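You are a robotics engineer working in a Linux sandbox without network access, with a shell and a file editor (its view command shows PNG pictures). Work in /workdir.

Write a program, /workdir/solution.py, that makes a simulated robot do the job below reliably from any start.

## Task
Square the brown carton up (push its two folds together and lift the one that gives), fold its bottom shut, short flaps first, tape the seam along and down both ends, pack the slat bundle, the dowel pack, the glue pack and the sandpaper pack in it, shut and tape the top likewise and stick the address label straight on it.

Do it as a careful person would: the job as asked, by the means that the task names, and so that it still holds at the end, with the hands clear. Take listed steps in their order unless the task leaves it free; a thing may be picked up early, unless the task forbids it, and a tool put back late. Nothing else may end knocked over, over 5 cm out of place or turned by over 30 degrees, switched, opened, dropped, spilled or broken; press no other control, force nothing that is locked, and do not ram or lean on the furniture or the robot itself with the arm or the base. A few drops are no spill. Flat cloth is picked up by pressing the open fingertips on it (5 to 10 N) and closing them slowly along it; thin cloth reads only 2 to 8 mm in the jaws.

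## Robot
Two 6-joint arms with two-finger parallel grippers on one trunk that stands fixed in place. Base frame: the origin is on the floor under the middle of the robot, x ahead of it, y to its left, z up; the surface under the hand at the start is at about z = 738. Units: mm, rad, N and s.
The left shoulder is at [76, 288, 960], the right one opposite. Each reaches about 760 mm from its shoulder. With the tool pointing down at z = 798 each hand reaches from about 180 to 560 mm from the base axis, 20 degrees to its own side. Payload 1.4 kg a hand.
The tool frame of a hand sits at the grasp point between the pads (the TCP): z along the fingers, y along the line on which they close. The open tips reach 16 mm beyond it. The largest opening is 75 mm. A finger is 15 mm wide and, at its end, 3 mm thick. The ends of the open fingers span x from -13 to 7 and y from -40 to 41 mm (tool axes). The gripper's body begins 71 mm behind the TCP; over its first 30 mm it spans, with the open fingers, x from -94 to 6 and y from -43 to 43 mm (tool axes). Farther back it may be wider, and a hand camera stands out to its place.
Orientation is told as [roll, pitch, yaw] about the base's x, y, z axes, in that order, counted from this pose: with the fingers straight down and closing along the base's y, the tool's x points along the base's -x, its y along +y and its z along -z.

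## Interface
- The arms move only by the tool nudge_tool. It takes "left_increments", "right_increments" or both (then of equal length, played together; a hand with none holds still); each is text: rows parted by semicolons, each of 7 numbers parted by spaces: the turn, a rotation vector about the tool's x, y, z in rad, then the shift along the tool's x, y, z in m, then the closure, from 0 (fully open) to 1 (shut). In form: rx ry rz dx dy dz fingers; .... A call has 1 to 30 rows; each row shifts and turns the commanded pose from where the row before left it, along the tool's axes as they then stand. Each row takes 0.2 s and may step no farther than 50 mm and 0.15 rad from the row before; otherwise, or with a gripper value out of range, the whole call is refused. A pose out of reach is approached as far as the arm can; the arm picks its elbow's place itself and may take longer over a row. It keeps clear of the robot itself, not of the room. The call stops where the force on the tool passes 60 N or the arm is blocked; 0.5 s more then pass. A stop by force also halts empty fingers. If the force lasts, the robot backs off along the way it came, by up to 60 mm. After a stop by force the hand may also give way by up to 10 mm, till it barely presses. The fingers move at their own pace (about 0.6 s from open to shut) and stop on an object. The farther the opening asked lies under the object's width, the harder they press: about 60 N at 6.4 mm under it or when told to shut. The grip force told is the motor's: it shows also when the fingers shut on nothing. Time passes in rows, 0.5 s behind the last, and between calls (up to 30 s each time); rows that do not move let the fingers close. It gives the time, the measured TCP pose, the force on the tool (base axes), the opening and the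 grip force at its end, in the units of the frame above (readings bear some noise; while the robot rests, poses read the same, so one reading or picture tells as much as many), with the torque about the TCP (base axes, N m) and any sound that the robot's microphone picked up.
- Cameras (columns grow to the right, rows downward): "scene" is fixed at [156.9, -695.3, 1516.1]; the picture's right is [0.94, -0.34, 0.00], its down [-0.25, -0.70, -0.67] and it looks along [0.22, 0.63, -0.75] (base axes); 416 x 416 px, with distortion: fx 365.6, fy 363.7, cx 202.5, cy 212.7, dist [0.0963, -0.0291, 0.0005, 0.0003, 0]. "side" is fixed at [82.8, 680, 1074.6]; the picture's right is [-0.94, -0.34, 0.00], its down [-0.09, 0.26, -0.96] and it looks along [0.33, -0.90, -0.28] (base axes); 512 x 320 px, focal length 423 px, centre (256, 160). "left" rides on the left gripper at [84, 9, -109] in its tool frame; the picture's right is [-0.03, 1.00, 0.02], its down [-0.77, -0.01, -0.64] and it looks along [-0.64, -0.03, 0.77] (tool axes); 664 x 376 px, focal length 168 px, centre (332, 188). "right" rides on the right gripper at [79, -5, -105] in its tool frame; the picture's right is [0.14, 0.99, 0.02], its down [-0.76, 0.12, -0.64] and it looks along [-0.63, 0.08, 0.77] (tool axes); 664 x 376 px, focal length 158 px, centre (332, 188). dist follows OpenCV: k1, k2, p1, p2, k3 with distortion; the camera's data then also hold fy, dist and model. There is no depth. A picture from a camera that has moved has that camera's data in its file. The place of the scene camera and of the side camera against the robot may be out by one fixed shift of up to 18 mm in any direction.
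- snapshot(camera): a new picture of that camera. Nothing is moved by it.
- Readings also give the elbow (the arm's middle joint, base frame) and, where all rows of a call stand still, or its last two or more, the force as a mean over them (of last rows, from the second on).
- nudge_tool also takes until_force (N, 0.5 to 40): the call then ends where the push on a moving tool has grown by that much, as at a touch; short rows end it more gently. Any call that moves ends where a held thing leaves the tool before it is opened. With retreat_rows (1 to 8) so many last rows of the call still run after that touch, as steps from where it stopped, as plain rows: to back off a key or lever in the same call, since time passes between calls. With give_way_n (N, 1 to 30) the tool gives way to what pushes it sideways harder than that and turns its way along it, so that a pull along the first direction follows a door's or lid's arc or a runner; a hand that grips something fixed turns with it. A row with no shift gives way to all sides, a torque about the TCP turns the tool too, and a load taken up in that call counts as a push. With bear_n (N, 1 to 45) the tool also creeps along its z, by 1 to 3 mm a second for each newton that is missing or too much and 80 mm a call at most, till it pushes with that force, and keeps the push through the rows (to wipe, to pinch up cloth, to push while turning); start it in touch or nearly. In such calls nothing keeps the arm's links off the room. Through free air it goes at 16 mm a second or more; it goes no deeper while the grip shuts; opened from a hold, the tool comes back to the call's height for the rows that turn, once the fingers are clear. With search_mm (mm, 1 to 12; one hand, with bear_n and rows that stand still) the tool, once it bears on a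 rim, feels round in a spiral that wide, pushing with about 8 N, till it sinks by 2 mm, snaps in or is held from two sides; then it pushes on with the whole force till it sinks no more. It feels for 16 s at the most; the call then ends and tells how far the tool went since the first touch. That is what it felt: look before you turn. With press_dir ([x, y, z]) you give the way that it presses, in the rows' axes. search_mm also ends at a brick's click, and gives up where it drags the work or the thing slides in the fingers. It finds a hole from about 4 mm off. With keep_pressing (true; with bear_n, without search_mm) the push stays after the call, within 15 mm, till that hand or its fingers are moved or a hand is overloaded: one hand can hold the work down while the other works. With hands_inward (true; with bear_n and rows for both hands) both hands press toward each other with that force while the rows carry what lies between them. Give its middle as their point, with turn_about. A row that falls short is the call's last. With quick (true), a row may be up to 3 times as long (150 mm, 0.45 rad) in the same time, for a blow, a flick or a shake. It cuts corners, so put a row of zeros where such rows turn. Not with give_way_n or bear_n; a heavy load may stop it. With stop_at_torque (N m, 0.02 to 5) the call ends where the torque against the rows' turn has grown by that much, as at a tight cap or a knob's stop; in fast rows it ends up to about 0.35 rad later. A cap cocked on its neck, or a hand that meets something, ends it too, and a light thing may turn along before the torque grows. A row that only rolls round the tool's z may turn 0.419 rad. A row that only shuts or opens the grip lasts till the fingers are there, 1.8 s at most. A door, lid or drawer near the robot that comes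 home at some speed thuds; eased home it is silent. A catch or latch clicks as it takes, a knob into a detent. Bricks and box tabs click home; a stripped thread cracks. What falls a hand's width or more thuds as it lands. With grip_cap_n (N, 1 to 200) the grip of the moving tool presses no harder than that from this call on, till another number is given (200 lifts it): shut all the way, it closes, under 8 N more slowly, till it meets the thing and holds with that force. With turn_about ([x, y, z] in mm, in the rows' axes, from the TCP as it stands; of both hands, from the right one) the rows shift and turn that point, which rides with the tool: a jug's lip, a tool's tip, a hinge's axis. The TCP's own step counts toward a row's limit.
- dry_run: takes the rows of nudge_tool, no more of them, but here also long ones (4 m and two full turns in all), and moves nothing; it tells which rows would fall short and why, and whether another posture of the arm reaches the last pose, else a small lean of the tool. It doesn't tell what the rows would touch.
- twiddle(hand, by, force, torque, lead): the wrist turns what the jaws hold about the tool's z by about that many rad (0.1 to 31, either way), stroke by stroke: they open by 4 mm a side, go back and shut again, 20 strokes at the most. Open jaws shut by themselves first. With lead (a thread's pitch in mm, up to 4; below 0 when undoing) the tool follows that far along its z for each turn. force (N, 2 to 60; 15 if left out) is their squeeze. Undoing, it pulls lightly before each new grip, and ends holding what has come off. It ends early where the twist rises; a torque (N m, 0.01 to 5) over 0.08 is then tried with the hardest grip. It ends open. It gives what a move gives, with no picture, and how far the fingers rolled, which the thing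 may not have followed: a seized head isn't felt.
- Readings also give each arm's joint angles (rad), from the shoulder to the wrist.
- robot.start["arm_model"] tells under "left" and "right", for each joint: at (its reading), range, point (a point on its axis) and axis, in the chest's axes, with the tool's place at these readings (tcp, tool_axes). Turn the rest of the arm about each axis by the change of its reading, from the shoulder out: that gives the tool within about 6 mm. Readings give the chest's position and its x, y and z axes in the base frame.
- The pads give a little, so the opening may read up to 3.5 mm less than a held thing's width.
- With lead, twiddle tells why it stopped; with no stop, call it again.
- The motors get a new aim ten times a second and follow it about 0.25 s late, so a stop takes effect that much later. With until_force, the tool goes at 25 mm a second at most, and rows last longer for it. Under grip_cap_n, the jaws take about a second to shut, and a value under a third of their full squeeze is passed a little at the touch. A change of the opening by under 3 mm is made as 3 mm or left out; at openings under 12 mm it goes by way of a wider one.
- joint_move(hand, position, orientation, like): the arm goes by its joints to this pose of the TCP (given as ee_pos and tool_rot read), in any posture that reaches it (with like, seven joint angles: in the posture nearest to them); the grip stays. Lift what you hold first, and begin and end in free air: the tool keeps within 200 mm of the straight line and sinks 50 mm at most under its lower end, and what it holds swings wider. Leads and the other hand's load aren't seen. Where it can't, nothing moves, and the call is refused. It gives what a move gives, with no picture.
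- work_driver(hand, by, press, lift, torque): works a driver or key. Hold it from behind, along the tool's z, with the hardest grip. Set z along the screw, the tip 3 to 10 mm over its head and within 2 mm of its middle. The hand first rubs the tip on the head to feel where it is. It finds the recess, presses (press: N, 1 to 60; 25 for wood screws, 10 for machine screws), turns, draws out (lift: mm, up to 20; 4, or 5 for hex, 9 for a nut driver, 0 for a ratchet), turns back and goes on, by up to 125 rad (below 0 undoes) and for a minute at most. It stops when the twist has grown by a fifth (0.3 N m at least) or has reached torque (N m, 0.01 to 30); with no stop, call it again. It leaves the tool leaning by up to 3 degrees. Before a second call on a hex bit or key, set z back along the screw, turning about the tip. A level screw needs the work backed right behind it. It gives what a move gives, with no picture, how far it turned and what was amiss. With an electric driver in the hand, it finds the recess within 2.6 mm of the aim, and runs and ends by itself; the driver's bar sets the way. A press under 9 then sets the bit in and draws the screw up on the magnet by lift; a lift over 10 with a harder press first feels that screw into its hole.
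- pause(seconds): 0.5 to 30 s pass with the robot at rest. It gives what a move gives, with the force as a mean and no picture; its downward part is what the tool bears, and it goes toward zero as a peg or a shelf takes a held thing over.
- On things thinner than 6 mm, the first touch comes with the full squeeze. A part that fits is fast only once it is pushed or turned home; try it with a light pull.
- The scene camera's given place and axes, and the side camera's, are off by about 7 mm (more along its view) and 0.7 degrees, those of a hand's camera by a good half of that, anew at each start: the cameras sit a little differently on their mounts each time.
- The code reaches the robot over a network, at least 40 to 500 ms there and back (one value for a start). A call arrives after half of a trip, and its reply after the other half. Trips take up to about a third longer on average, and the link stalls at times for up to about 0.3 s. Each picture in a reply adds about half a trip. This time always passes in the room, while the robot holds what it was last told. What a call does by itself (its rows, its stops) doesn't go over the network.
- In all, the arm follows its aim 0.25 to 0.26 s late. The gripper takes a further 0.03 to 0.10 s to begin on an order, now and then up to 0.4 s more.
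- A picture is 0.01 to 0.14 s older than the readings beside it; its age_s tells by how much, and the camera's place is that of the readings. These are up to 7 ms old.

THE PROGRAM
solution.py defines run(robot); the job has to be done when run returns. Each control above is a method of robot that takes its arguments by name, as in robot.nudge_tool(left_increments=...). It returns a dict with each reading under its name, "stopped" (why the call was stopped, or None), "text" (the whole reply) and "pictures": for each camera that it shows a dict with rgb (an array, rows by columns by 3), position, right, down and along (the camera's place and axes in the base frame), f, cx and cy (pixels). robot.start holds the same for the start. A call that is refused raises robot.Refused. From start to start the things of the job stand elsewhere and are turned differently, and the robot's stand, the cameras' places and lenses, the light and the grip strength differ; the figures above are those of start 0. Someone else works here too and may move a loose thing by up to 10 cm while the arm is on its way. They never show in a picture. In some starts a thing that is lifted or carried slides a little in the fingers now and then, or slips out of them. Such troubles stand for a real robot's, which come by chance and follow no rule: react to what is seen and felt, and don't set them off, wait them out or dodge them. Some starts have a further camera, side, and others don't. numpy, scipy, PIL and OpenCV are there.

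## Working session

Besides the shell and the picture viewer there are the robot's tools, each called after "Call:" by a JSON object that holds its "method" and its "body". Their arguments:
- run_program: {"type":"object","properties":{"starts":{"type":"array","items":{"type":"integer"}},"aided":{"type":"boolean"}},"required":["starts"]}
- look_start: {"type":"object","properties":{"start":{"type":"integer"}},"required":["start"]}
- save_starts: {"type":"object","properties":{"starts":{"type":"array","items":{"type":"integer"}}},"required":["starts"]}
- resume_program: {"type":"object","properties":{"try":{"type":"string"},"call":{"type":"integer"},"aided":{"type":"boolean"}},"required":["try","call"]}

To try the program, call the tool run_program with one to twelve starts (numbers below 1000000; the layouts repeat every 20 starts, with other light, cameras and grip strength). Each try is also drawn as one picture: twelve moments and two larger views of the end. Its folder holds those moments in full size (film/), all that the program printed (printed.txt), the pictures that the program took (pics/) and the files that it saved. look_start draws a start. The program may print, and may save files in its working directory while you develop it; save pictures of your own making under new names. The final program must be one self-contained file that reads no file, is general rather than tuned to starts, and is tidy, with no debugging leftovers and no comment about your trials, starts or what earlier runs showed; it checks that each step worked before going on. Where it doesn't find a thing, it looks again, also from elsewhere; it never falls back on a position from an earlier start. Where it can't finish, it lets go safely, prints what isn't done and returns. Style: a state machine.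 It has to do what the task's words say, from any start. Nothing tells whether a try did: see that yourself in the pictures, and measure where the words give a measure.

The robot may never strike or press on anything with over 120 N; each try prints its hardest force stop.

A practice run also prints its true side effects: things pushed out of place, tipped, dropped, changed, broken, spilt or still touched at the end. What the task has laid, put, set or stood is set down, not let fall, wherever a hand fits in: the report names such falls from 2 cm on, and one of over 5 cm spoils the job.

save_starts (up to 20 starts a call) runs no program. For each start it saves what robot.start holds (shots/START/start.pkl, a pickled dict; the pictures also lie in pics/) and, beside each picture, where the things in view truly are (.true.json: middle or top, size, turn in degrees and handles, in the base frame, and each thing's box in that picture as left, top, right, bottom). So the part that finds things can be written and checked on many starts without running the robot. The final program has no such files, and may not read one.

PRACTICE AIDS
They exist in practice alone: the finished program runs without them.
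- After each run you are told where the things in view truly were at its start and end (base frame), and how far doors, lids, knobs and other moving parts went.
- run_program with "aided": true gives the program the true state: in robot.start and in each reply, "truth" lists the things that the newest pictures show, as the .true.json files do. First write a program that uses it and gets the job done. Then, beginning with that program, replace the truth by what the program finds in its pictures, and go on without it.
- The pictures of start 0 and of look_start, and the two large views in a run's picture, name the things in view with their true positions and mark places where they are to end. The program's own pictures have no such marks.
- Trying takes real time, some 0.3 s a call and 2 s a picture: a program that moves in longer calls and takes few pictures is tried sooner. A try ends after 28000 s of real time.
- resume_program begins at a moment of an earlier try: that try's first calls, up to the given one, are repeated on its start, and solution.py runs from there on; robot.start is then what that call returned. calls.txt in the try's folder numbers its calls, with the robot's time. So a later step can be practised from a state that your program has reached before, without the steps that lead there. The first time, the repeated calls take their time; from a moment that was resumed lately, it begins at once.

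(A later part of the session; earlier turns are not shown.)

```bash
cd /workdir/dev; cat find.py things.py carton.py
```

```text
# ---------------------------------------------------------------- fitting shapes made of boxes to pictures
def first_hit(eye, rays, poses, halves):
    """How many of its own lengths each ray goes before it meets a box."""
    start = np.einsum("ba,bac->bc", eye - poses[:, :3, 3], poses[:, :3, :3])[:, None]
    slowness = 1 / (rays @ poses[:, :3, :3] + 1e-9)
    middle, span = -start * slowness, halves[:, None] * np.abs(slowness)
    near, far = (middle - span).max(-1), (middle + span).min(-1)
    return np.where((near < far) & (far > 0), near, np.inf).min(0)


def edge_points(halves, spacing):
    """Points along the edges of boxes: the box, the edge's axis and the place in half sizes."""
    rows = np.array([(box, axis, *np.roll(((2 * k + 1) / n - 1, u, v), axis))
                     for (box, axis), n in np.ndenumerate(np.int32(2 * halves / spacing + 0.5))
                     for k in range(n) for u in (-1, 1) for v in (-1, 1)])
    return rows[:, 0].astype(int), rows[:, 1].astype(int), rows[:, 2:]


OFFSETS = np.arange(-16, 17)
VIEW_PLAY = 2.0                         # mm by which a view may be out of place


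def bell(shifts, width):
    return np.exp(-0.5 * ((OFFSETS - np.reshape(shifts, (-1, 1))) / width) ** 2) / (math.sqrt(2 * math.pi) * width)


class Trace(NamedTuple):
    """The pieces of a shape's edges that a view shows, and the odds that each lies so many paces across its way."""
    pieces: np.ndarray
    across: np.ndarray = np.zeros((0, 3))
    weight: np.ndarray = np.zeros(0)
    odds: np.ndarray = np.zeros((0, len(OFFSETS)))


class Shape:
    """Boxes whose poses and half sizes follow from rows of values. Its tint sets it off from what lies behind it."""

    def __init__(self, boxes, example, tint, spacing, inner_edges):
        self.boxes, self.tint, self.spacing, self.inner_edges = boxes, np.float32(tint), spacing, inner_edges
        self.box, self.axis, self.place = edge_points(boxes(np.array([example]))[1][0], spacing)

    def build(self, rows):
        """For each row, the boxes' poses and half sizes and the middles of the pieces of their edges."""
        poses, halves = self.boxes(np.array(rows))
        own = poses[:, self.box]
        return poses, halves, np.einsum("npab,npb->npa", own[..., :3, :3], self.place * halves[:, self.box]) + own[..., :3, 3]

    def trace(self, view, poses, halves, points, pace):
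        eye = view.pose[:3, 3]
        hit = lambda places: first_hit(eye, places - eye, poses, halves)
        ways = poses[self.box, :3, self.axis]
        distance = np.linalg.norm(points - eye, axis=1, keepdims=True)
        across = np.cross((points - eye) / distance, ways)
        weight = np.linalg.norm(across, axis=1, keepdims=True)
        across /= weight
        pieces = np.flatnonzero(view.shows(view.project(points)))
        pieces = pieces[hit(points[pieces]) > 0.998]
        rim = sum(s * np.isfinite(hit(points[pieces] + 4 * s * across[pieces])) for s in (1, -1))
        if not self.inner_edges:
            outer = (rim != 0) & np.isinf(hit(points[pieces] - rim[:, None] * across[pieces]))
            pieces, rim = pieces[outer], rim[outer]
        if not len(pieces):
            return Trace(pieces)
        points, ways, distance, across, weight = (a[pieces] for a in (points, ways, distance, across, weight))
        middle, sights, rim = view.project(points)[:, None], (points - eye) / distance, rim[:, None]
        along, aside = (view.project(points + way)[:, None] - middle for way in (ways, across))
        pixels = middle + np.float32(pace * np.arange(-18, 19))[:, None] * aside
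        colours = sum(view.colours(pixels + k * self.spacing / 4.6 * along) for k in range(-2, 3)) / 5
        grey, tint = colours.mean(-1), colours @ self.tint
        edge = (np.tanh(4 * np.abs(grey[:, 3:-1] - grey[:, 1:-3]))
                + np.tanh(rim * (tint[:, 4:] + tint[:, 3:-1] - tint[:, 1:-3] - tint[:, :-4]))).clip(0) ** 2
        missing = np.where(rim, 0.2, 0.6)
        # Pieces that lie over one another in the picture share their weight.
        overlap = ((1 - np.abs(across @ sights.T) * distance / 9).clip(0) * (across @ across.T) ** 8
                   * (1 - cdist(sights, sights) * distance / (self.spacing * weight + 1)).clip(0))
        return Trace(pieces, across, weight[:, 0] / overlap.sum(1), missing + (1 - missing) * edge / (edge.mean(1, keepdims=True) + 0.01))

    def evidence(self, rows, views, slack=2.5):
        """How strongly the views speak for each row, with edges that may be off by slack mm, and how many pieces they show."""
        pace, totals = slack / 2, []
        for parts in zip(*self.build(rows)):
            traces = [self.trace(view, *parts, pace) for view in views]
            totals.append(np.sum([(t.weight @ np.log(t.odds @ bell(0, 2)[0]), t.weight.sum()) for t in traces], 0))
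        return np.transpose(totals)

    def settle(self, values, spread, views, paces=(3, 1.7, 1)):
        """Draws the edges onto those in the views, and gives the values that do so."""
        count = len(values)
        values, spread, x = np.array(values), np.array(spread), np.zeros(count + 3 * len(views))
        for pace in paces:
            poses, halves, points = self.build(values + spread * (x[:count] + 0.01 * np.eye(count + 1, count, -1)))
            traces = [self.trace(view, poses[0], halves[0], points[0], pace) for view in views]
            slopes = np.vstack([np.c_[np.einsum("kpa,pa->pk", points[1:, t.pieces] - points[0, t.pieces], t.across) / 0.01,
                                      np.kron(own, VIEW_PLAY * t.across)] for t, own in zip(traces, np.eye(len(views)))]) / pace
            odds, weight, first = np.vstack([t.odds for t in traces]), 0.4 * np.hstack([t.weight for t in traces]), x.copy()
            for width in np.geomspace(3.5, 1.6, 10):
                shifts = slopes @ (x - first)
                shares, misses = (odds - 0.1) * bell(shifts, width), (OFFSETS - shifts[:, None]) / width
                total = shares.sum(1) + 0.1
                pull = (shares * misses).sum(1) / total
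                firmness = np.clip(1 + pull ** 2 - ((shares * misses ** 2).sum(1) + 0.1) / total, 0.25, 1)
                x += np.linalg.solve(slopes.T * (weight * firmness) @ slopes / width ** 2 + np.eye(len(x)), slopes.T @ (weight * pull) / width - x)
        return values + spread * x[:count]


MAP_STEP = 4.0
MAP = np.stack(np.meshgrid(np.arange(-160, 1040, MAP_STEP), np.arange(-880, 800, MAP_STEP), [0.0], indexing="ij"), -1)[:, :, 0]


def colour_map(views, height):
    """The colours on a level plane, mostly from the views that look down most steeply, and where any view sees it."""
    total, weights, points = 0.0, 0.0, MAP + (0, 0, height)
    for view in views:
        pixels = view.project(points)
        weight = view.shows(pixels) * ((view.pose[2, 3] - height) ** 2 / ((points - view.pose[:3, 3]) ** 2).sum(-1)) ** 4
        total, weights = total + weight[..., None] * view.colours(pixels), weights + weight
    return np.float32(total / (weights[..., None] + 1e-12)), weights > 1e-5


def covered(points, boxes, margin=0.0):
    """Which points lie over or under one of these upright boxes."""
    inside = np.zeros(points.shape[:-1], bool)
    for pose, half in boxes:
        inside |= (np.abs((points - pose[:3, 3]) @ pose[:3, :2]) < half[:2] + margin).all(-1)
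    return inside


def spots(boxes, image, valid, allowed, yaws):
    """Where (x, y, yaw) the plan of some boxes stands out from what lies round it, and by how much; the best first."""
    size = int(max(np.linalg.norm(np.abs(pose[:2, 3]) + half[:2]) for pose, half in boxes) / MAP_STEP) + 8
    patch = MAP[:2 * size + 1, :2 * size + 1] - MAP[size, size]
    layers, scores = np.float32(np.dstack([image * valid, image * image * valid, valid])), []
    for yaw in yaws:
        turned, parts = [(about(2, yaw) @ pose, half) for pose, half in boxes], []
        for kernel in (covered(patch, turned, -2), covered(patch, turned, 20) & ~covered(patch, turned, 4)):
            first, second, share = cv2.split(cv2.filter2D(layers, -1, np.float32(kernel / kernel.sum()), borderType=cv2.BORDER_CONSTANT))
            share = np.maximum(share, 1e-3)
            parts.append((first / share, np.sqrt(np.abs(second / share - (first / share) ** 2)), share))
        (inside, uneven, inside_share), (ring, _, ring_share) = parts
        scores.append(np.where(allowed & (inside_share > 0.5) & (ring_share > 0.3), (inside - ring - 0.5 * uneven) * inside_share, -1))
    score, best = np.max(scores, 0), np.argmax(scores, 0)
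    least = max(0.5 * score.max(), 0.03)
    while score.max() > least:
        at = np.unravel_index(score.argmax(), score.shape)
        yield (*MAP[at][:2], yaws[best[at]], score[at])
        score[np.linalg.norm(MAP - MAP[at], axis=-1) < 45] = -1


# ---------------------------------------------------------------- the table and the things on it
TABLE_HALF = vec(372, 675, 50)
PACKS = ("slat bundle", "sandpaper pack", "glue pack", "dowel pack")
KINDS = {  # half sizes, the share by which they vary, and the colours (red, green, blue) that set it off
    "tape gun": ((153, 62, 29), 0, (0.7, 0.4, -1.1)),
    "flat carton": ((205, 135.5, 5.5), 0, (0.7, 0.9, -1)),
    "label": ((57, 38, 38), 0, (0.3, 0.3, 0)),
    "leaflet": ((30, 210, 1), 0, (0, 0.5, 0.5)),
    "dowel pack": ((42, 23.5, 16), 0.04, (-2, 2, 0)),
    "sandpaper pack": ((49.5, 25.5, 12), 0.04, (1, 0.2, -1)),
    "slat bundle": ((100, 22.5, 11.5), 0.01, (-0.4, 0.2, 1)),
    "glue pack": ((54.5, 20, 17), 0.04, (-0.8, -0.2, 1.6)),
}
GUN_HANDLE = (placed(-91, -17.5, 0), vec(60, 11, 15))
LEAFLET = (placed(65, 0, 131) @ about(1, rad(35.5)), vec(2, 210, 163))
LABEL = (placed(0, 0, 38), vec(57, 38, 0.2))
FEEDER = (placed(27, 0, 0), vec(59, 60, 37))
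LOOKS = {"tape gun": [GUN_HANDLE] + [(placed(35, 9, 0, rad(30 * k)), vec(52.5, 14.2, 24)) for k in range(6)],
         "leaflet": [LEAFLET], "label": [LABEL]}
BULK = {"tape gun": [GUN_HANDLE, (placed(35, 9, 0), vec(50, 50, 29)), (placed(112, -28, 0, rad(-30)), vec(48, 22, 29))],
        "leaflet": [(placed(90, 0, 0), vec(120, 235, 3)), LEAFLET], "label": [(placed(14, 0, 0), vec(71, 60, 39))]}


def find_table(views, height):
    """The table as a box. Its edges are lines at its height on which the views agree."""
    slopes, count = 0.0, 1.0
    for view in views:
        pixels = view.project(MAP + (0, 0, height))
        seen = cv2.erode(np.uint8(view.shows(pixels)), np.ones((7, 7)))[..., None, None]
        slopes, count = slopes + seen * np.stack(np.gradient(cv2.GaussianBlur(view.colours(pixels), (0, 0), 1.5), axis=(0, 1)), -1), count + seen

    def best_place(yaw):
        axes = about(2, yaw)[:2, :2]
        steep = np.linalg.norm(slopes.reshape(-1, 3, 2) @ axes, axis=1)
        votes, places = np.maximum(steep - 2 * steep[:, ::-1], 0) / (steep.sum(1, keepdims=True) + 0.02), MAP[..., :2].reshape(-1, 2) @ axes
        score, middle = 0.0, []
        for axis, middles in enumerate((np.arange(380, 720, 4), np.arange(-300, 200, 4))):
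            counts, bins = np.histogram(places[:, axis], 600, (-1200, 1200), weights=votes[:, axis])
            lines = np.convolve(counts, (-1, -1, -1, -1, 0, 1, 2, 2, 2, 1, 0, -1, -1, -1, -1), "same")
            both = sum(np.interp(middles + s * TABLE_HALF[axis], bins[1:] - 2, lines) for s in (1, -1))
            score, middle = score + both.max(), middle + [middles[both.argmax()]]
        return score, *(axes @ middle), height, yaw

    guesses = [place[1:] for place in sorted(map(best_place, np.radians(range(-45, 46))))[-12:]]
    top = Shape(lambda rows: (placed(*rows.T)[:, None], np.tile(TABLE_HALF * (1, 1, 0.01), (len(rows), 1, 1))), guesses[0], (0, 0, 0), 40, False)
    rows = [top.settle(guess, (15, 15, 0, 0.02), views, (5, 2.5)) for guess in guesses]
    return placed(*rows[top.evidence(rows, views, 6.0)[0].argmax()]) @ placed(0, 0, -TABLE_HALF[2])


class Thing:
    """Something that stands on the table; its pose is that of its middle. The label's is half way up its feeder."""

    def __init__(self, name):
        self.name, self.half, self.tint = name, vec(*KINDS[name][0]), vec(*KINDS[name][2])
        self.pose, self.clarity = None, 0.0

    def boxes(self, pose=None):
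        pose = self.pose if pose is None else pose
        return [Solid(pose @ part, half) for part, half in BULK.get(self.name, [(np.eye(4), self.half)])]

    def looks(self, rows):
        """Its boxes for rows of x, y, the table's height, yaw and scale."""
        poses = placed(rows[:, 0], rows[:, 1], rows[:, 2] + rows[:, 4] * self.half[2], rows[:, 3])[:, None]
        parts, halves = map(np.array, zip(*LOOKS.get(self.name, [(np.eye(4), self.half)])))
        return poses @ parts, rows[:, None, 4:] * halves

    def fit(self, views, height, x, y, yaw):
        """Fits its shape near a place, and at first sight its size too; gives its pose, half sizes and how well it fits."""
        size, guess = self.half.max(), (x, y, height, yaw, 1)
        shape = Shape(self.looks, guess, 2 * self.tint, 10 if size < 200 else 16, self.name in PACKS)
        spread = 8 + size / 12, 8 + size / 12, 1.5, 0.03 + 10 / size, 0 if self.clarity else KINDS[self.name][1]
        values = shape.settle(guess, spread, views, (4.5, 3, 2, 1.4, 1))
        x, y, _, yaw, scale = values
        total, seen = shape.evidence([values], views, 3.0)[:, 0]
        return placed(x, y, height + scale * self.half[2], yaw), scale * self.half, total / (seen + 8)

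    def search(self, views, table, others, allowed, yaws):
        """Looks for it on a map of the table and fits its shape where it may be."""
        height = table[2, 3] + TABLE_HALF[2]
        colours, seen = colour_map(views, height + self.half[2] * (2 if self.name == "label" else 1.3))
        valid = seen & covered(MAP, [(table, TABLE_HALF)], -4) & ~covered(MAP, others, 8)
        plan = {"tape gun": LOOKS["tape gun"], "leaflet": BULK["leaflet"][:1]}.get(self.name, [(np.eye(4), self.half)])
        found = []
        for *place, contrast in itertools.islice(spots(plan, colours @ self.tint, valid, allowed, yaws), 5):
            pose, _, fit = self.fit(views, height, *place)
            if not covered(pose[:3, 3], others):
                found.append((fit * contrast, *pose[:2, 3], yaw_of(pose)))
        return self.fit(views, height, *max(found)[1:]) if found else (None, self.half, 0.0)


# ---------------------------------------------------------------- the carton
SQUARE = math.pi / 2
REACH_OF_WALL, HINGE_HEIGHT, FLAP, TOP = (122.0, 87.0), (46.5, 50.5), 86.0, 52.5


class Carton(NamedTuple):
    """Its x runs along the seam and its z toward the end in work. That end points up, or sideways at a square pitch.

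    The sides are numbered round z from +x, so 0 and 2 bear the short flaps. A flap's angle grows as it is folded in."""
    x: float
    y: float
    floor: float
    yaw: float
    pitch: float = 0.0
    shear: float = 0.0
    flap0: float = 0.0
    flap1: float = 0.0
    flap2: float = 0.0
    flap3: float = 0.0
    other_flaps: float = 0.0

    def angle(self, side):
        return self[6 + side]

    def folded(self, sides, angle):
        return self._replace(**{f"flap{side}": angle for side in sides})

    def moved(self, place):
        return self._replace(x=place[..., 0, 3], y=place[..., 1, 3], yaw=yaw_of(place))

    def place(self):
        return placed(self.x, self.y, self.floor, self.yaw)

    def pose(self):
        height = ((REACH_OF_WALL[1] * np.cos(self.shear) + 2) * np.abs(np.sin(self.pitch))
                  + (TOP + (FLAP - 2) * np.cos(self.other_flaps)) * np.cos(self.pitch))
        return placed(self.x, self.y, self.floor + height, self.yaw) @ about(0, self.pitch)

    def hinge(self, side, angle=0.0):
        """The pose of a flap at this angle: x out of its outer face, z from the middle of the hinge to its edge."""
        reach, height = REACH_OF_WALL[side % 2], HINGE_HEIGHT[side % 2]
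        wall = (placed(reach * np.sin(self.shear), reach * np.cos(self.shear), height, SQUARE) if side % 2
                else placed(reach, 0, height, -self.shear))
        return self.pose() @ about(2, math.pi * (side // 2)) @ wall @ about(1, -angle)

    def boxes(self, without=()):
        boxes = []
        for side in range(4):
            hinge, width, height = self.hinge(side), REACH_OF_WALL[1 - side % 2], HINGE_HEIGHT[side % 2]
            flap = vec(2, width - 4, FLAP / 2)
            boxes += [(hinge @ placed(0, 0, -height), vec(2, width, height)),
                      (hinge @ placed(0, 0, -2 * height) @ about(1, self.other_flaps) @ placed(0, 0, -FLAP / 2), flap)]
            if side not in without:
                boxes.append((hinge @ about(1, -self.angle(side)) @ placed(0, 0, FLAP / 2), flap))
        return boxes

    def leeway(self, reach):
        """How far each of its values may be off, if its place may be off by reach mm."""
        shear = 0.02 if self.other_flaps else min(reach / 90, 0.4) if self.pitch else 0.06
        return vec(reach, reach, 1.5, reach / 200, 0, shear, *[0.03 if self.pitch else 0.14] * 4, 0)

    def fit(self, views, reach, tries):
        """The carton near this one that fits the views best, and how well. With tries, its place and flaps are searched for."""
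        rng, shape = np.random.default_rng(0), CARTON_SHAPE
        best = lambda rows: Carton(*rows[np.argmax(shape.evidence(rows, views, 3.0)[0] + 2 * np.eye(len(rows))[0])])._replace(floor=self.floor)
        starts = self + self.leeway(reach) * rng.normal(size=(tries, len(self))) * (np.arange(len(self)) < 6)
        if self.pitch and not self.other_flaps:
            starts[::2, 5] = np.radians(rng.uniform(0, 88, len(starts[::2])))
        carton = best([shape.settle(self, self.leeway(10), views)] + [shape.settle(start, self.leeway(40), views, (9, 6, 3.5, 2)) for start in starts])
        for side in (1, 3, 0, 2) if tries and not self.pitch else ():
            if side % 2 or max(carton.flap1, carton.flap3) < rad(15):
                carton = best([carton] + [carton.folded([side], rad(angle)) for angle in range(-12, 95 if side % 2 else 115, 6)])
        carton = Carton(*shape.settle(carton, self.leeway(10), views, (1.7, 1)))
        own = [shape.evidence([shape.settle(carton, 4.0 * (np.arange(len(self)) < 3), [view], (2, 1))], [view]) for view in views]
        total, seen = np.sum(own, 0)[:, 0]
        return carton._replace(floor=self.floor), total / (seen + 8)


def carton_panels(rows):
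    poses, halves = zip(*Carton(*rows.T).boxes())
    return np.stack(poses, 1), np.tile(halves, (len(rows), 1, 1))


CARTON_SHAPE = Shape(carton_panels, Carton(0, 0, 0, 0), (4.2, 1, -5.2), 16, True)
```

```bash
cd /workdir/dev; cat arms.py plan.py; cat lk.py dbg.py f1.py
```

```text
# ---------------------------------------------------------------- moving the arms
TIP = vec(-3, 0, 16)                    # the end of the shut fingers, in tool axes
CAMERA = frame((82, 0, -107), aim((-0.64, 0, 0.77), EY))
WIDEST = 75.0


class Trouble(Exception):
    """A step didn't work."""


class Moved(Trouble):
    """A thing isn't where it was when the step was planned."""


class Arms:
    """Both arms. Poses are true ones: the errors of the motors' readings are taken out here."""

    def __init__(self, robot):
        self.robot, self.reading = robot, robot.start
        self.errors = {h: 0 * ERROR_SPREAD for h in HANDS}
        self.opening = {h: WIDEST for h in HANDS}
        self.carried = {h: NO_BALLS for h in HANDS}
        self.weight = {h: (0.0, TIP) for h in HANDS}
        self.command = {h: self.read_pose(h) for h in HANDS}
        self.aimed = {h: self.pose(h) for h in HANDS}

    def read_pose(self, hand):
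        return frame(self.reading[hand + "_ee_pos"], Rotation.from_euler("xyz", self.reading[hand + "_tool_rot"]).as_matrix() @ DOWN)

    def read_joints(self, hand):
        return np.delete(self.reading[hand + "_joint angles"], 2)

    def joints(self, hand):
        q = self.read_joints(hand)
        strain = np.clip(q - joints_for(hand, self.command[hand])[0], -0.5, 0.5)
        return q + sag(q) + self.errors[hand][:6] + JOINT_FLEX * JOINT_STIFFNESS * strain

    def pose(self, hand):
        return shifted(tool_pose(hand, self.joints(hand)), self.errors[hand][12:])

    def tip(self, hand):
        return apply(self.pose(hand), TIP)

    def width(self, hand):
        return self.reading[hand + "_gripper_width"]

    def force(self, hand):
        return vec(*self.reading[hand + "_force"])

    def balls(self, hand):
        return arm_balls(hand, self.joints(hand), self.width(hand), self.carried[hand]) + (*self.errors[hand][12:], 0)

    def motor_pose(self, hand, T):
        """What the motors are told so that the loaded arm comes to a true pose."""
        q = joints_for(hand, shifted(T, -self.errors[hand][12:]))[0]
        weight, centre = self.weight[hand]
        if weight:
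            q = q + jacobian(hand, q, centre)[2] * weight * (1 / JOINT_STIFFNESS + JOINT_FLEX)
        return tool_pose(hand, np.clip(q - sag(q) - self.errors[hand][:6], JOINT_LOW + (0, 0, 0.3, 0.02, 0, 0.02), JOINT_HIGH - 0.02))

    def move(self, paths, step=30.0, rows=1):
        """Moves the hands together through their poses, by at most step mm in a row."""
        paths = {h: np.reshape(path, (-1, 4, 4)) for h, path in paths.items()}
        tracks = {h: [self.command[h]] for h in paths}
        for i in range(max(map(len, paths.values()))):
            legs = {h: (tracks[h][-1], self.motor_pose(h, path[min(i, len(path) - 1)])) for h, path in paths.items()}
            changes = [inverse(A) @ B for A, B in legs.values()]
            n = math.ceil(max([rows] + [np.linalg.norm(D[:3, 3]) / step for D in changes]
                              + [np.linalg.norm(to_rotvec(D[:3, :3])) / 0.13 for D in changes]))
            for h, (A, B) in legs.items():
                tracks[h] += [blend(A, B, (k + 1) / n) for k in range(n)]
        self.aimed.update({h: path[-1] for h, path in paths.items()})
        for first in range(0, len(tracks[h]) - 1, 30):
            self.play({h: track[first:first + 31] for h, track in tracks.items()})

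    def play(self, tracks, **settings):
        rows = {}
        for h, track in tracks.items():
            changes = [inverse(A) @ B for A, B in zip(track, track[1:])]
            rows[h + "_increments"] = ";".join(" ".join(f"{v:.7f}" for v in (
                *to_rotvec(D[:3, :3]), *D[:3, 3] / 1000, 1 - self.opening[h] / WIDEST)) for D in changes)
        try:
            self.reading = self.robot.nudge_tool(**rows, **settings)
        except self.robot.Refused as refusal:
            raise Trouble(f"the move is refused: {refusal}") from refusal
        self.command.update({h: track[-1] for h, track in tracks.items()})
        if self.reading["stopped"] or "out of reach" in self.reading["text"]:
            for h in tracks:
                self.command[h] = self.read_pose(h)
                self.aimed[h] = self.pose(h)
            raise Trouble(f"the move ended early: {self.reading['stopped'] or 'out of reach'}")

    def grip(self, hand, opening, force=200):
        if opening != self.opening[hand]:
            self.opening[hand] = opening
            self.play({hand: [self.command[hand]] * 3}, grip_cap_n=force)

    def wait(self, seconds):
        self.reading = self.robot.pause(seconds=seconds)

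    def route(self, hand, goal, boxes, alone=False):
        """Poses that lead to a goal, clear of the boxes and of the other arm; None if there is no way."""
        other = self.balls(OTHER[hand])

        def gap(q):
            balls = arm_balls(hand, q, self.width(hand), self.carried[hand])
            return np.min([gap_to_self(hand, balls), gap_between(balls, other) + (1000 if alone else -10), gap_to_boxes(balls, boxes)], 0)

        ends = joints_for(hand, self.aimed[hand])[0], joints_for(hand, goal)[0]
        path = find_path(*ends, gap, 35.0) or find_path(*ends, gap, 20.0)
        if path is None:
            return None
        way = np.r_[0, np.cumsum(np.abs(np.diff(path, axis=0) * (1.4, 1.4, 1.2, 1, 1, 1)).max(1) + 1e-9)]
        shares = np.linspace(0, way[-1], int(way[-1] / 0.085) + 2)[1:]
        return [tool_pose(hand, q) for q in np.column_stack([np.interp(shares, way, angles) for angles in np.transpose(path)])]

    def travel(self, hand, goal, boxes):
        path = self.route(hand, goal, boxes)
        if not path:
            raise Trouble(f"the {hand} arm finds no free way")
        self.move({hand: path}, step=45)
        if np.linalg.norm(self.tip(hand) - apply(goal, TIP)) > 30:
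            raise Trouble(f"the {hand} arm met something on its way")

    def look(self, hand):
        picture = self.robot.snapshot(camera=hand)["pictures"][hand]
        view = View(hand, picture, self.read_pose(hand), {h: self.joints(h) - self.errors[h][:6] for h in HANDS},
                    {h: self.width(h) for h in HANDS})
        return view.place(self.errors, self.carried)


# ---------------------------------------------------------------- choosing how to hold the hands
TURNS = np.array([turn(EZ, heading) @ turn(EY, -rad(tilt)) @ DOWN @ turn(EZ, rad(roll)) for tilt in range(0, 100, 10)
                  for heading in np.linspace(0, 2 * math.pi, max(1, int(30 * math.sin(rad(tilt)))), endpoint=False)
                  for roll in range(0, 360, 15)])
AMPLE, ENOUGH = 25.0, 8.0               # ratings: hundredths of a rad from the joints' limits, or mm of room


class Options(NamedTuple):
    """Ways for one hand to go through the stages of a move."""
    poses: np.ndarray                   # (ways, stages, 4, 4)
    opening: float = 0.0
    carried: np.ndarray = NO_BALLS
    touching: int = 2                   # so many of a finger's balls, from its tip on, may touch table and carton
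    liking: np.ndarray = 0.0


def tips_at(points, turns, tip=TIP):
    """Tool poses that put the fingertips at each of the points, with each of the turns."""
    return frame(np.asarray(points, float) - (turns @ tip[..., None]).swapaxes(-1, -2), turns[..., None, :, :])


def rate(hand, options, scenes):
    """How much room each way leaves; scenes holds the boxes that stand about at each stage."""
    q, margin = joints_for(hand, options.poses)
    score = np.minimum(100 * margin.min(1), AMPLE)
    tips = [len(options.carried) + first + k for first in (0, len(FINGER_BALLS)) for k in range(options.touching)]
    for stage, boxes in enumerate(scenes):
        alive = np.flatnonzero(score > 0)
        if len(alive):
            balls = arm_balls(hand, q[alive, stage], options.opening, options.carried)
            gap = np.minimum(gap_to_boxes(np.delete(balls, tips, 1), boxes, 10.0),
                             gap_to_boxes(balls, [box for box in boxes if isinstance(box, Solid)], 10.0))
            score[alive] = np.min([score[alive], gap_to_self(hand, balls) / 2 + 6, 2 * gap + ENOUGH], 0)
    return score + (score >= ENOUGH) * (3 * np.minimum(margin.min(1), 0.6) + options.liking - np.min(options.liking))


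def sweep(hand, options, ways):
    """The arm's balls in these ways: (stages, ways, balls, 4)."""
    return np.array([arm_balls(hand, q, options.opening, options.carried)
                     for q in joints_for(hand, options.poses[ways])[0].swapaxes(0, 1)])


def choose(options, scenes):
    """The best way for each of one or two hands that work at once, and the rating of that choice."""
    scores = {h: rate(h, o, scenes) for h, o in options.items()}
    best = min(s.max() for s in scores.values()), {h: s.argmax() for h, s in scores.items()}
    if len(options) == 1 or best[0] < ENOUGH:
        return best
    rng, found = np.random.default_rng(0), []
    ways = {h: np.argsort(-s - 12 * rng.random(len(s)) * (s >= ENOUGH))[:min(150, (s >= ENOUGH).sum())] for h, s in scores.items()}
    balls = {h: sweep(h, options[h], ways[h]) for h in HANDS}
    for attempt in range(4):
        now = {h: rng.integers(len(ways[h])) if attempt else scores[h][ways[h]].argmax() for h in HANDS}
        for h in (HANDS * 2)[attempt % 2:][:3]:
            other = OTHER[h]
            gap = np.min([gap_between(a, b[now[other], None]) for a, b in zip(balls[h], balls[other])], 0) - 10
            own, others = scores[h][ways[h]], scores[other][ways[other][now[other]]]
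            least = np.minimum(gap, np.minimum(own, others))
            merit = np.minimum(least, AMPLE) + 0.05 * np.minimum(gap, 50) + 0.2 * (own + others)
            now[h] = merit.argmax()
        found.append((merit.max(), least[now[h]], {h: ways[h][now[h]] for h in HANDS}))
    return max(found, key=lambda f: f[0])[1:]


def viewpoints(target, distances, count=4000):
    """Tool poses from which the hand's camera sees a target past the fingers."""
    rng = np.random.default_rng(0)
    spread = lambda low, high: np.radians(rng.uniform(low, high, count))
    return (frame(target) @ about(2, spread(0, 360)) @ about(1, spread(115, 160)) @ placed(0, 0, -rng.uniform(*distances, count))
            @ about(2, spread(0, 360)) @ about(0, spread(-24, -14)) @ about(1, spread(-28, 28)) @ inverse(CAMERA))
"""looks loader: L=looks('051_start0'); views(l); crop(); sheet()"""
from dbg import *
import glob
def looks(run): return pickle.load(open('/workdir/runs/%s/looks.pkl'%run,'rb'))
def views(l):
    out=[]
    for d in l['views']:
        v=View.__new__(View); v.__dict__.update(d); v.image=np.log(np.float32(cv2.imdecode(d['image'],1))+8); v.free=np.unpackbits(d['free']).reshape(v.image.shape[:2]); out.append(v)
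    return out
def stack(boxes): return np.array([b[0] for b in boxes]),np.array([b[1] for b in boxes])
def crop(v,c,r,sets=(),n=330,text=''):
    c=np.asarray(c,float); eye=v.pose[:3,3]; R=aim(c-eye,EZ); g=np.linspace(-r,r,n); X,Y=np.meshgrid(g,g); px=v.project(c+X[...,None]*R[:,1]-Y[...,None]*R[:,0])
    im=np.ascontiguousarray(np.uint8(255*(np.clip(np.exp(v.colours(px))-8,0,255)/255*(.5+.5*v.shows(px))[...,None])**.8))
    for boxes,col in sets:
        poses,halves=stack(boxes)
        b,_,u=edge_points(halves,r/20); P=np.einsum('nab,nb->na',poses[b,:3,:3],halves[b]*u)+poses[b,:3,3]; P=P[first_hit(eye,P-eye,poses,halves)>.998]
        d=(P-eye)@R; d=d[d[:,2]>1]; d=d[:,:2]/d[:,2:]*np.linalg.norm(c-eye)/r*(n-1)/2
        for a,bb in d[np.abs(d).max(1)<n/2-1]: im[int(n/2-a),int(n/2+bb)]=col
    cv2.putText(im,text,(3,14),0,.45,(255,255,0),1); return im
def raw(v,w=500): return cv2.resize(np.uint8((np.exp(v.image)-7.9)*(.6+.4*v.free[...,None])),(w,w*376//664),interpolation=cv2.INTER_AREA)
def sheet(ims,cols=4):
    ims=list(ims); ims+=[0*ims[0]]*(-len(ims)%cols); cv2.imwrite('/workdir/pics/z.png',np.vstack([np.hstack(ims[i:i+cols]) for i in range(0,len(ims),cols)])[...,::-1])
"""load a saved state: job=load(dir,call=None) with a Fake robot"""
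import os; os.environ['OMP_NUM_THREADS']=os.environ['OPENBLAS_NUM_THREADS']='1'
import sys; sys.path.insert(0,'/workdir'); sys.path.insert(0,'/workdir/dev'); os.makedirs('/tmp/dbg',exist_ok=True); os.chdir('/tmp/dbg')
import solution as S, fake
from solution import *
S.FAKE=True; S.LOG=print
def load(d,call=None):
    lay=int(re.findall(r'\d+',str(d))[-1])%20
    d='/tmp/fake/%d'%d if isinstance(d,int) else '/workdir/runs/'+d
    st=pickle.load(open(d+'/states.pkl','rb')); d=pickle.loads(st[call or max(st)]); robot=fake.Fake(lay); r=Proxy(robot)
    r.start=d['arms']['reading']; job=Dev(r); a=job.arms; a.__dict__.update(d.pop('arms')); job.__dict__.update(d)
    job.things={n:Thing(n) for n in d['things']}
    for n,t in job.things.items(): t.__dict__.update(d['things'][n])
    job.packed=[job.things[n] for n in d['packed']]; job.carton=job.last_seen=Carton(*d['carton']); robot.T=dict(a.command); robot.start.update(a.reading); robot.job=job
    a.look=lambda h:type('V',(),dict(pose=a.pose(h)@CAMERA,hand=h))
    return job
"""finding on all saved surveys; f1.py [save]"""
from cd import *
import json
from multiprocessing import Pool
C=pickle.load(open('/workdir/dev/cal.pkl','rb'))
SETS=list(range(20))+[r for r in RUNS if r>'056']
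def survey(k):
    f='/tmp/sv_%s.pkl'%k
    if isinstance(k,int):
        D,tr=pickle.load(open(glob.glob('/workdir/runs/04[89]_start%d/survey.pkl'%k)[0],'rb')); V=[]
        for d in D: v=View.__new__(View); v.__dict__.update(d); v.image=np.log(np.float32(v.rgb)+8); v.joints={h:q-JOINT_FLEX*weight_torques(MIDDLE_POSTURE) for h,q in v.joints.items()}; V.append(v.place(C[k][0]))
        for f in glob.glob('/workdir/shots/%d/pics/*.true.json'%k):
            for t in json.load(open(f))['things']: tr.setdefault(t['name'],t)
        return V,C[k][1]+3,{n.replace('brown carton ',''):t for n,t in tr.items()}
    if not os.path.exists(f): L=[l for l in looks(k) if l['who']=='survey']; pickle.dump(dict(L[0],floor=L[-1]['floor']),open(f,'wb'))
    l=pickle.load(open(f,'rb')); return views(l),l['floor']+3*(k<'058'),l['truth']
NAME={'tape gun':'red tape gun','label':'address label','leaflet':'carton leaflet'}
def f(k):
    cv2.setNumThreads(1); V,z,tr=survey(k); t=time.process_time(); table=find_table(V,z); o={}
    try: th=Bench.find_all(V,table,KINDS)
    except Trouble as e: print(k,e); return {},0,table,{}
    for n,a in th.items():
        if n=='flat carton': c=true_carton(tr,Carton(0,0,z,-SQUARE),False)[0]; T=dict(centre=[c.x,c.y],yaw=np.degrees(c.yaw))
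        else: T=tr.get(NAME.get(n,n))
        if T: o[n]=np.r_[(a.pose[:2,3]-T['centre'][:2])@a.pose[:2,:2]+(95*(n=='leaflet'),0),np.degrees(wrap(yaw_of(a.pose)-rad(T['yaw']),SQUARE)),2*a.half[0]-T['size'][0] if n in PACKS else 0,a.clarity]
    return o,time.process_time()-t,table,{n:(a.pose,a.half) for n,a in th.items()}
if __name__=='__main__':
    R=Pool(2).map(f,SETS,1); print('time',R[0][1]); F=lambda a:' '.join('%.1f'%x for x in a)
    if 'save' in sys.argv: pickle.dump([r[2:] for r in R[:20]],open('/workdir/dev/found.pkl','wb'))
    for n in KINDS:
        I=[i for i in range(len(R)) if n in R[i][0]]; A=np.array([R[i][0][n] for i in I]); m=np.median(A,0); bad=(np.abs(A-m*(n=='leaflet'))[:,:4]>(10,10,6,7)).any(1)
        print(n,len(A),'med',F(m[:4]),'sd',F(A[~bad].std(0)[:4]),'q %.2f min %.2f'%(m[4],A[~bad].min(0)[4]))
        for i,a in list(zip(np.array(I)[bad],A[bad]))[:6]: print('    bad',SETS[i],a[:4],'%.2f'%a[4])
```

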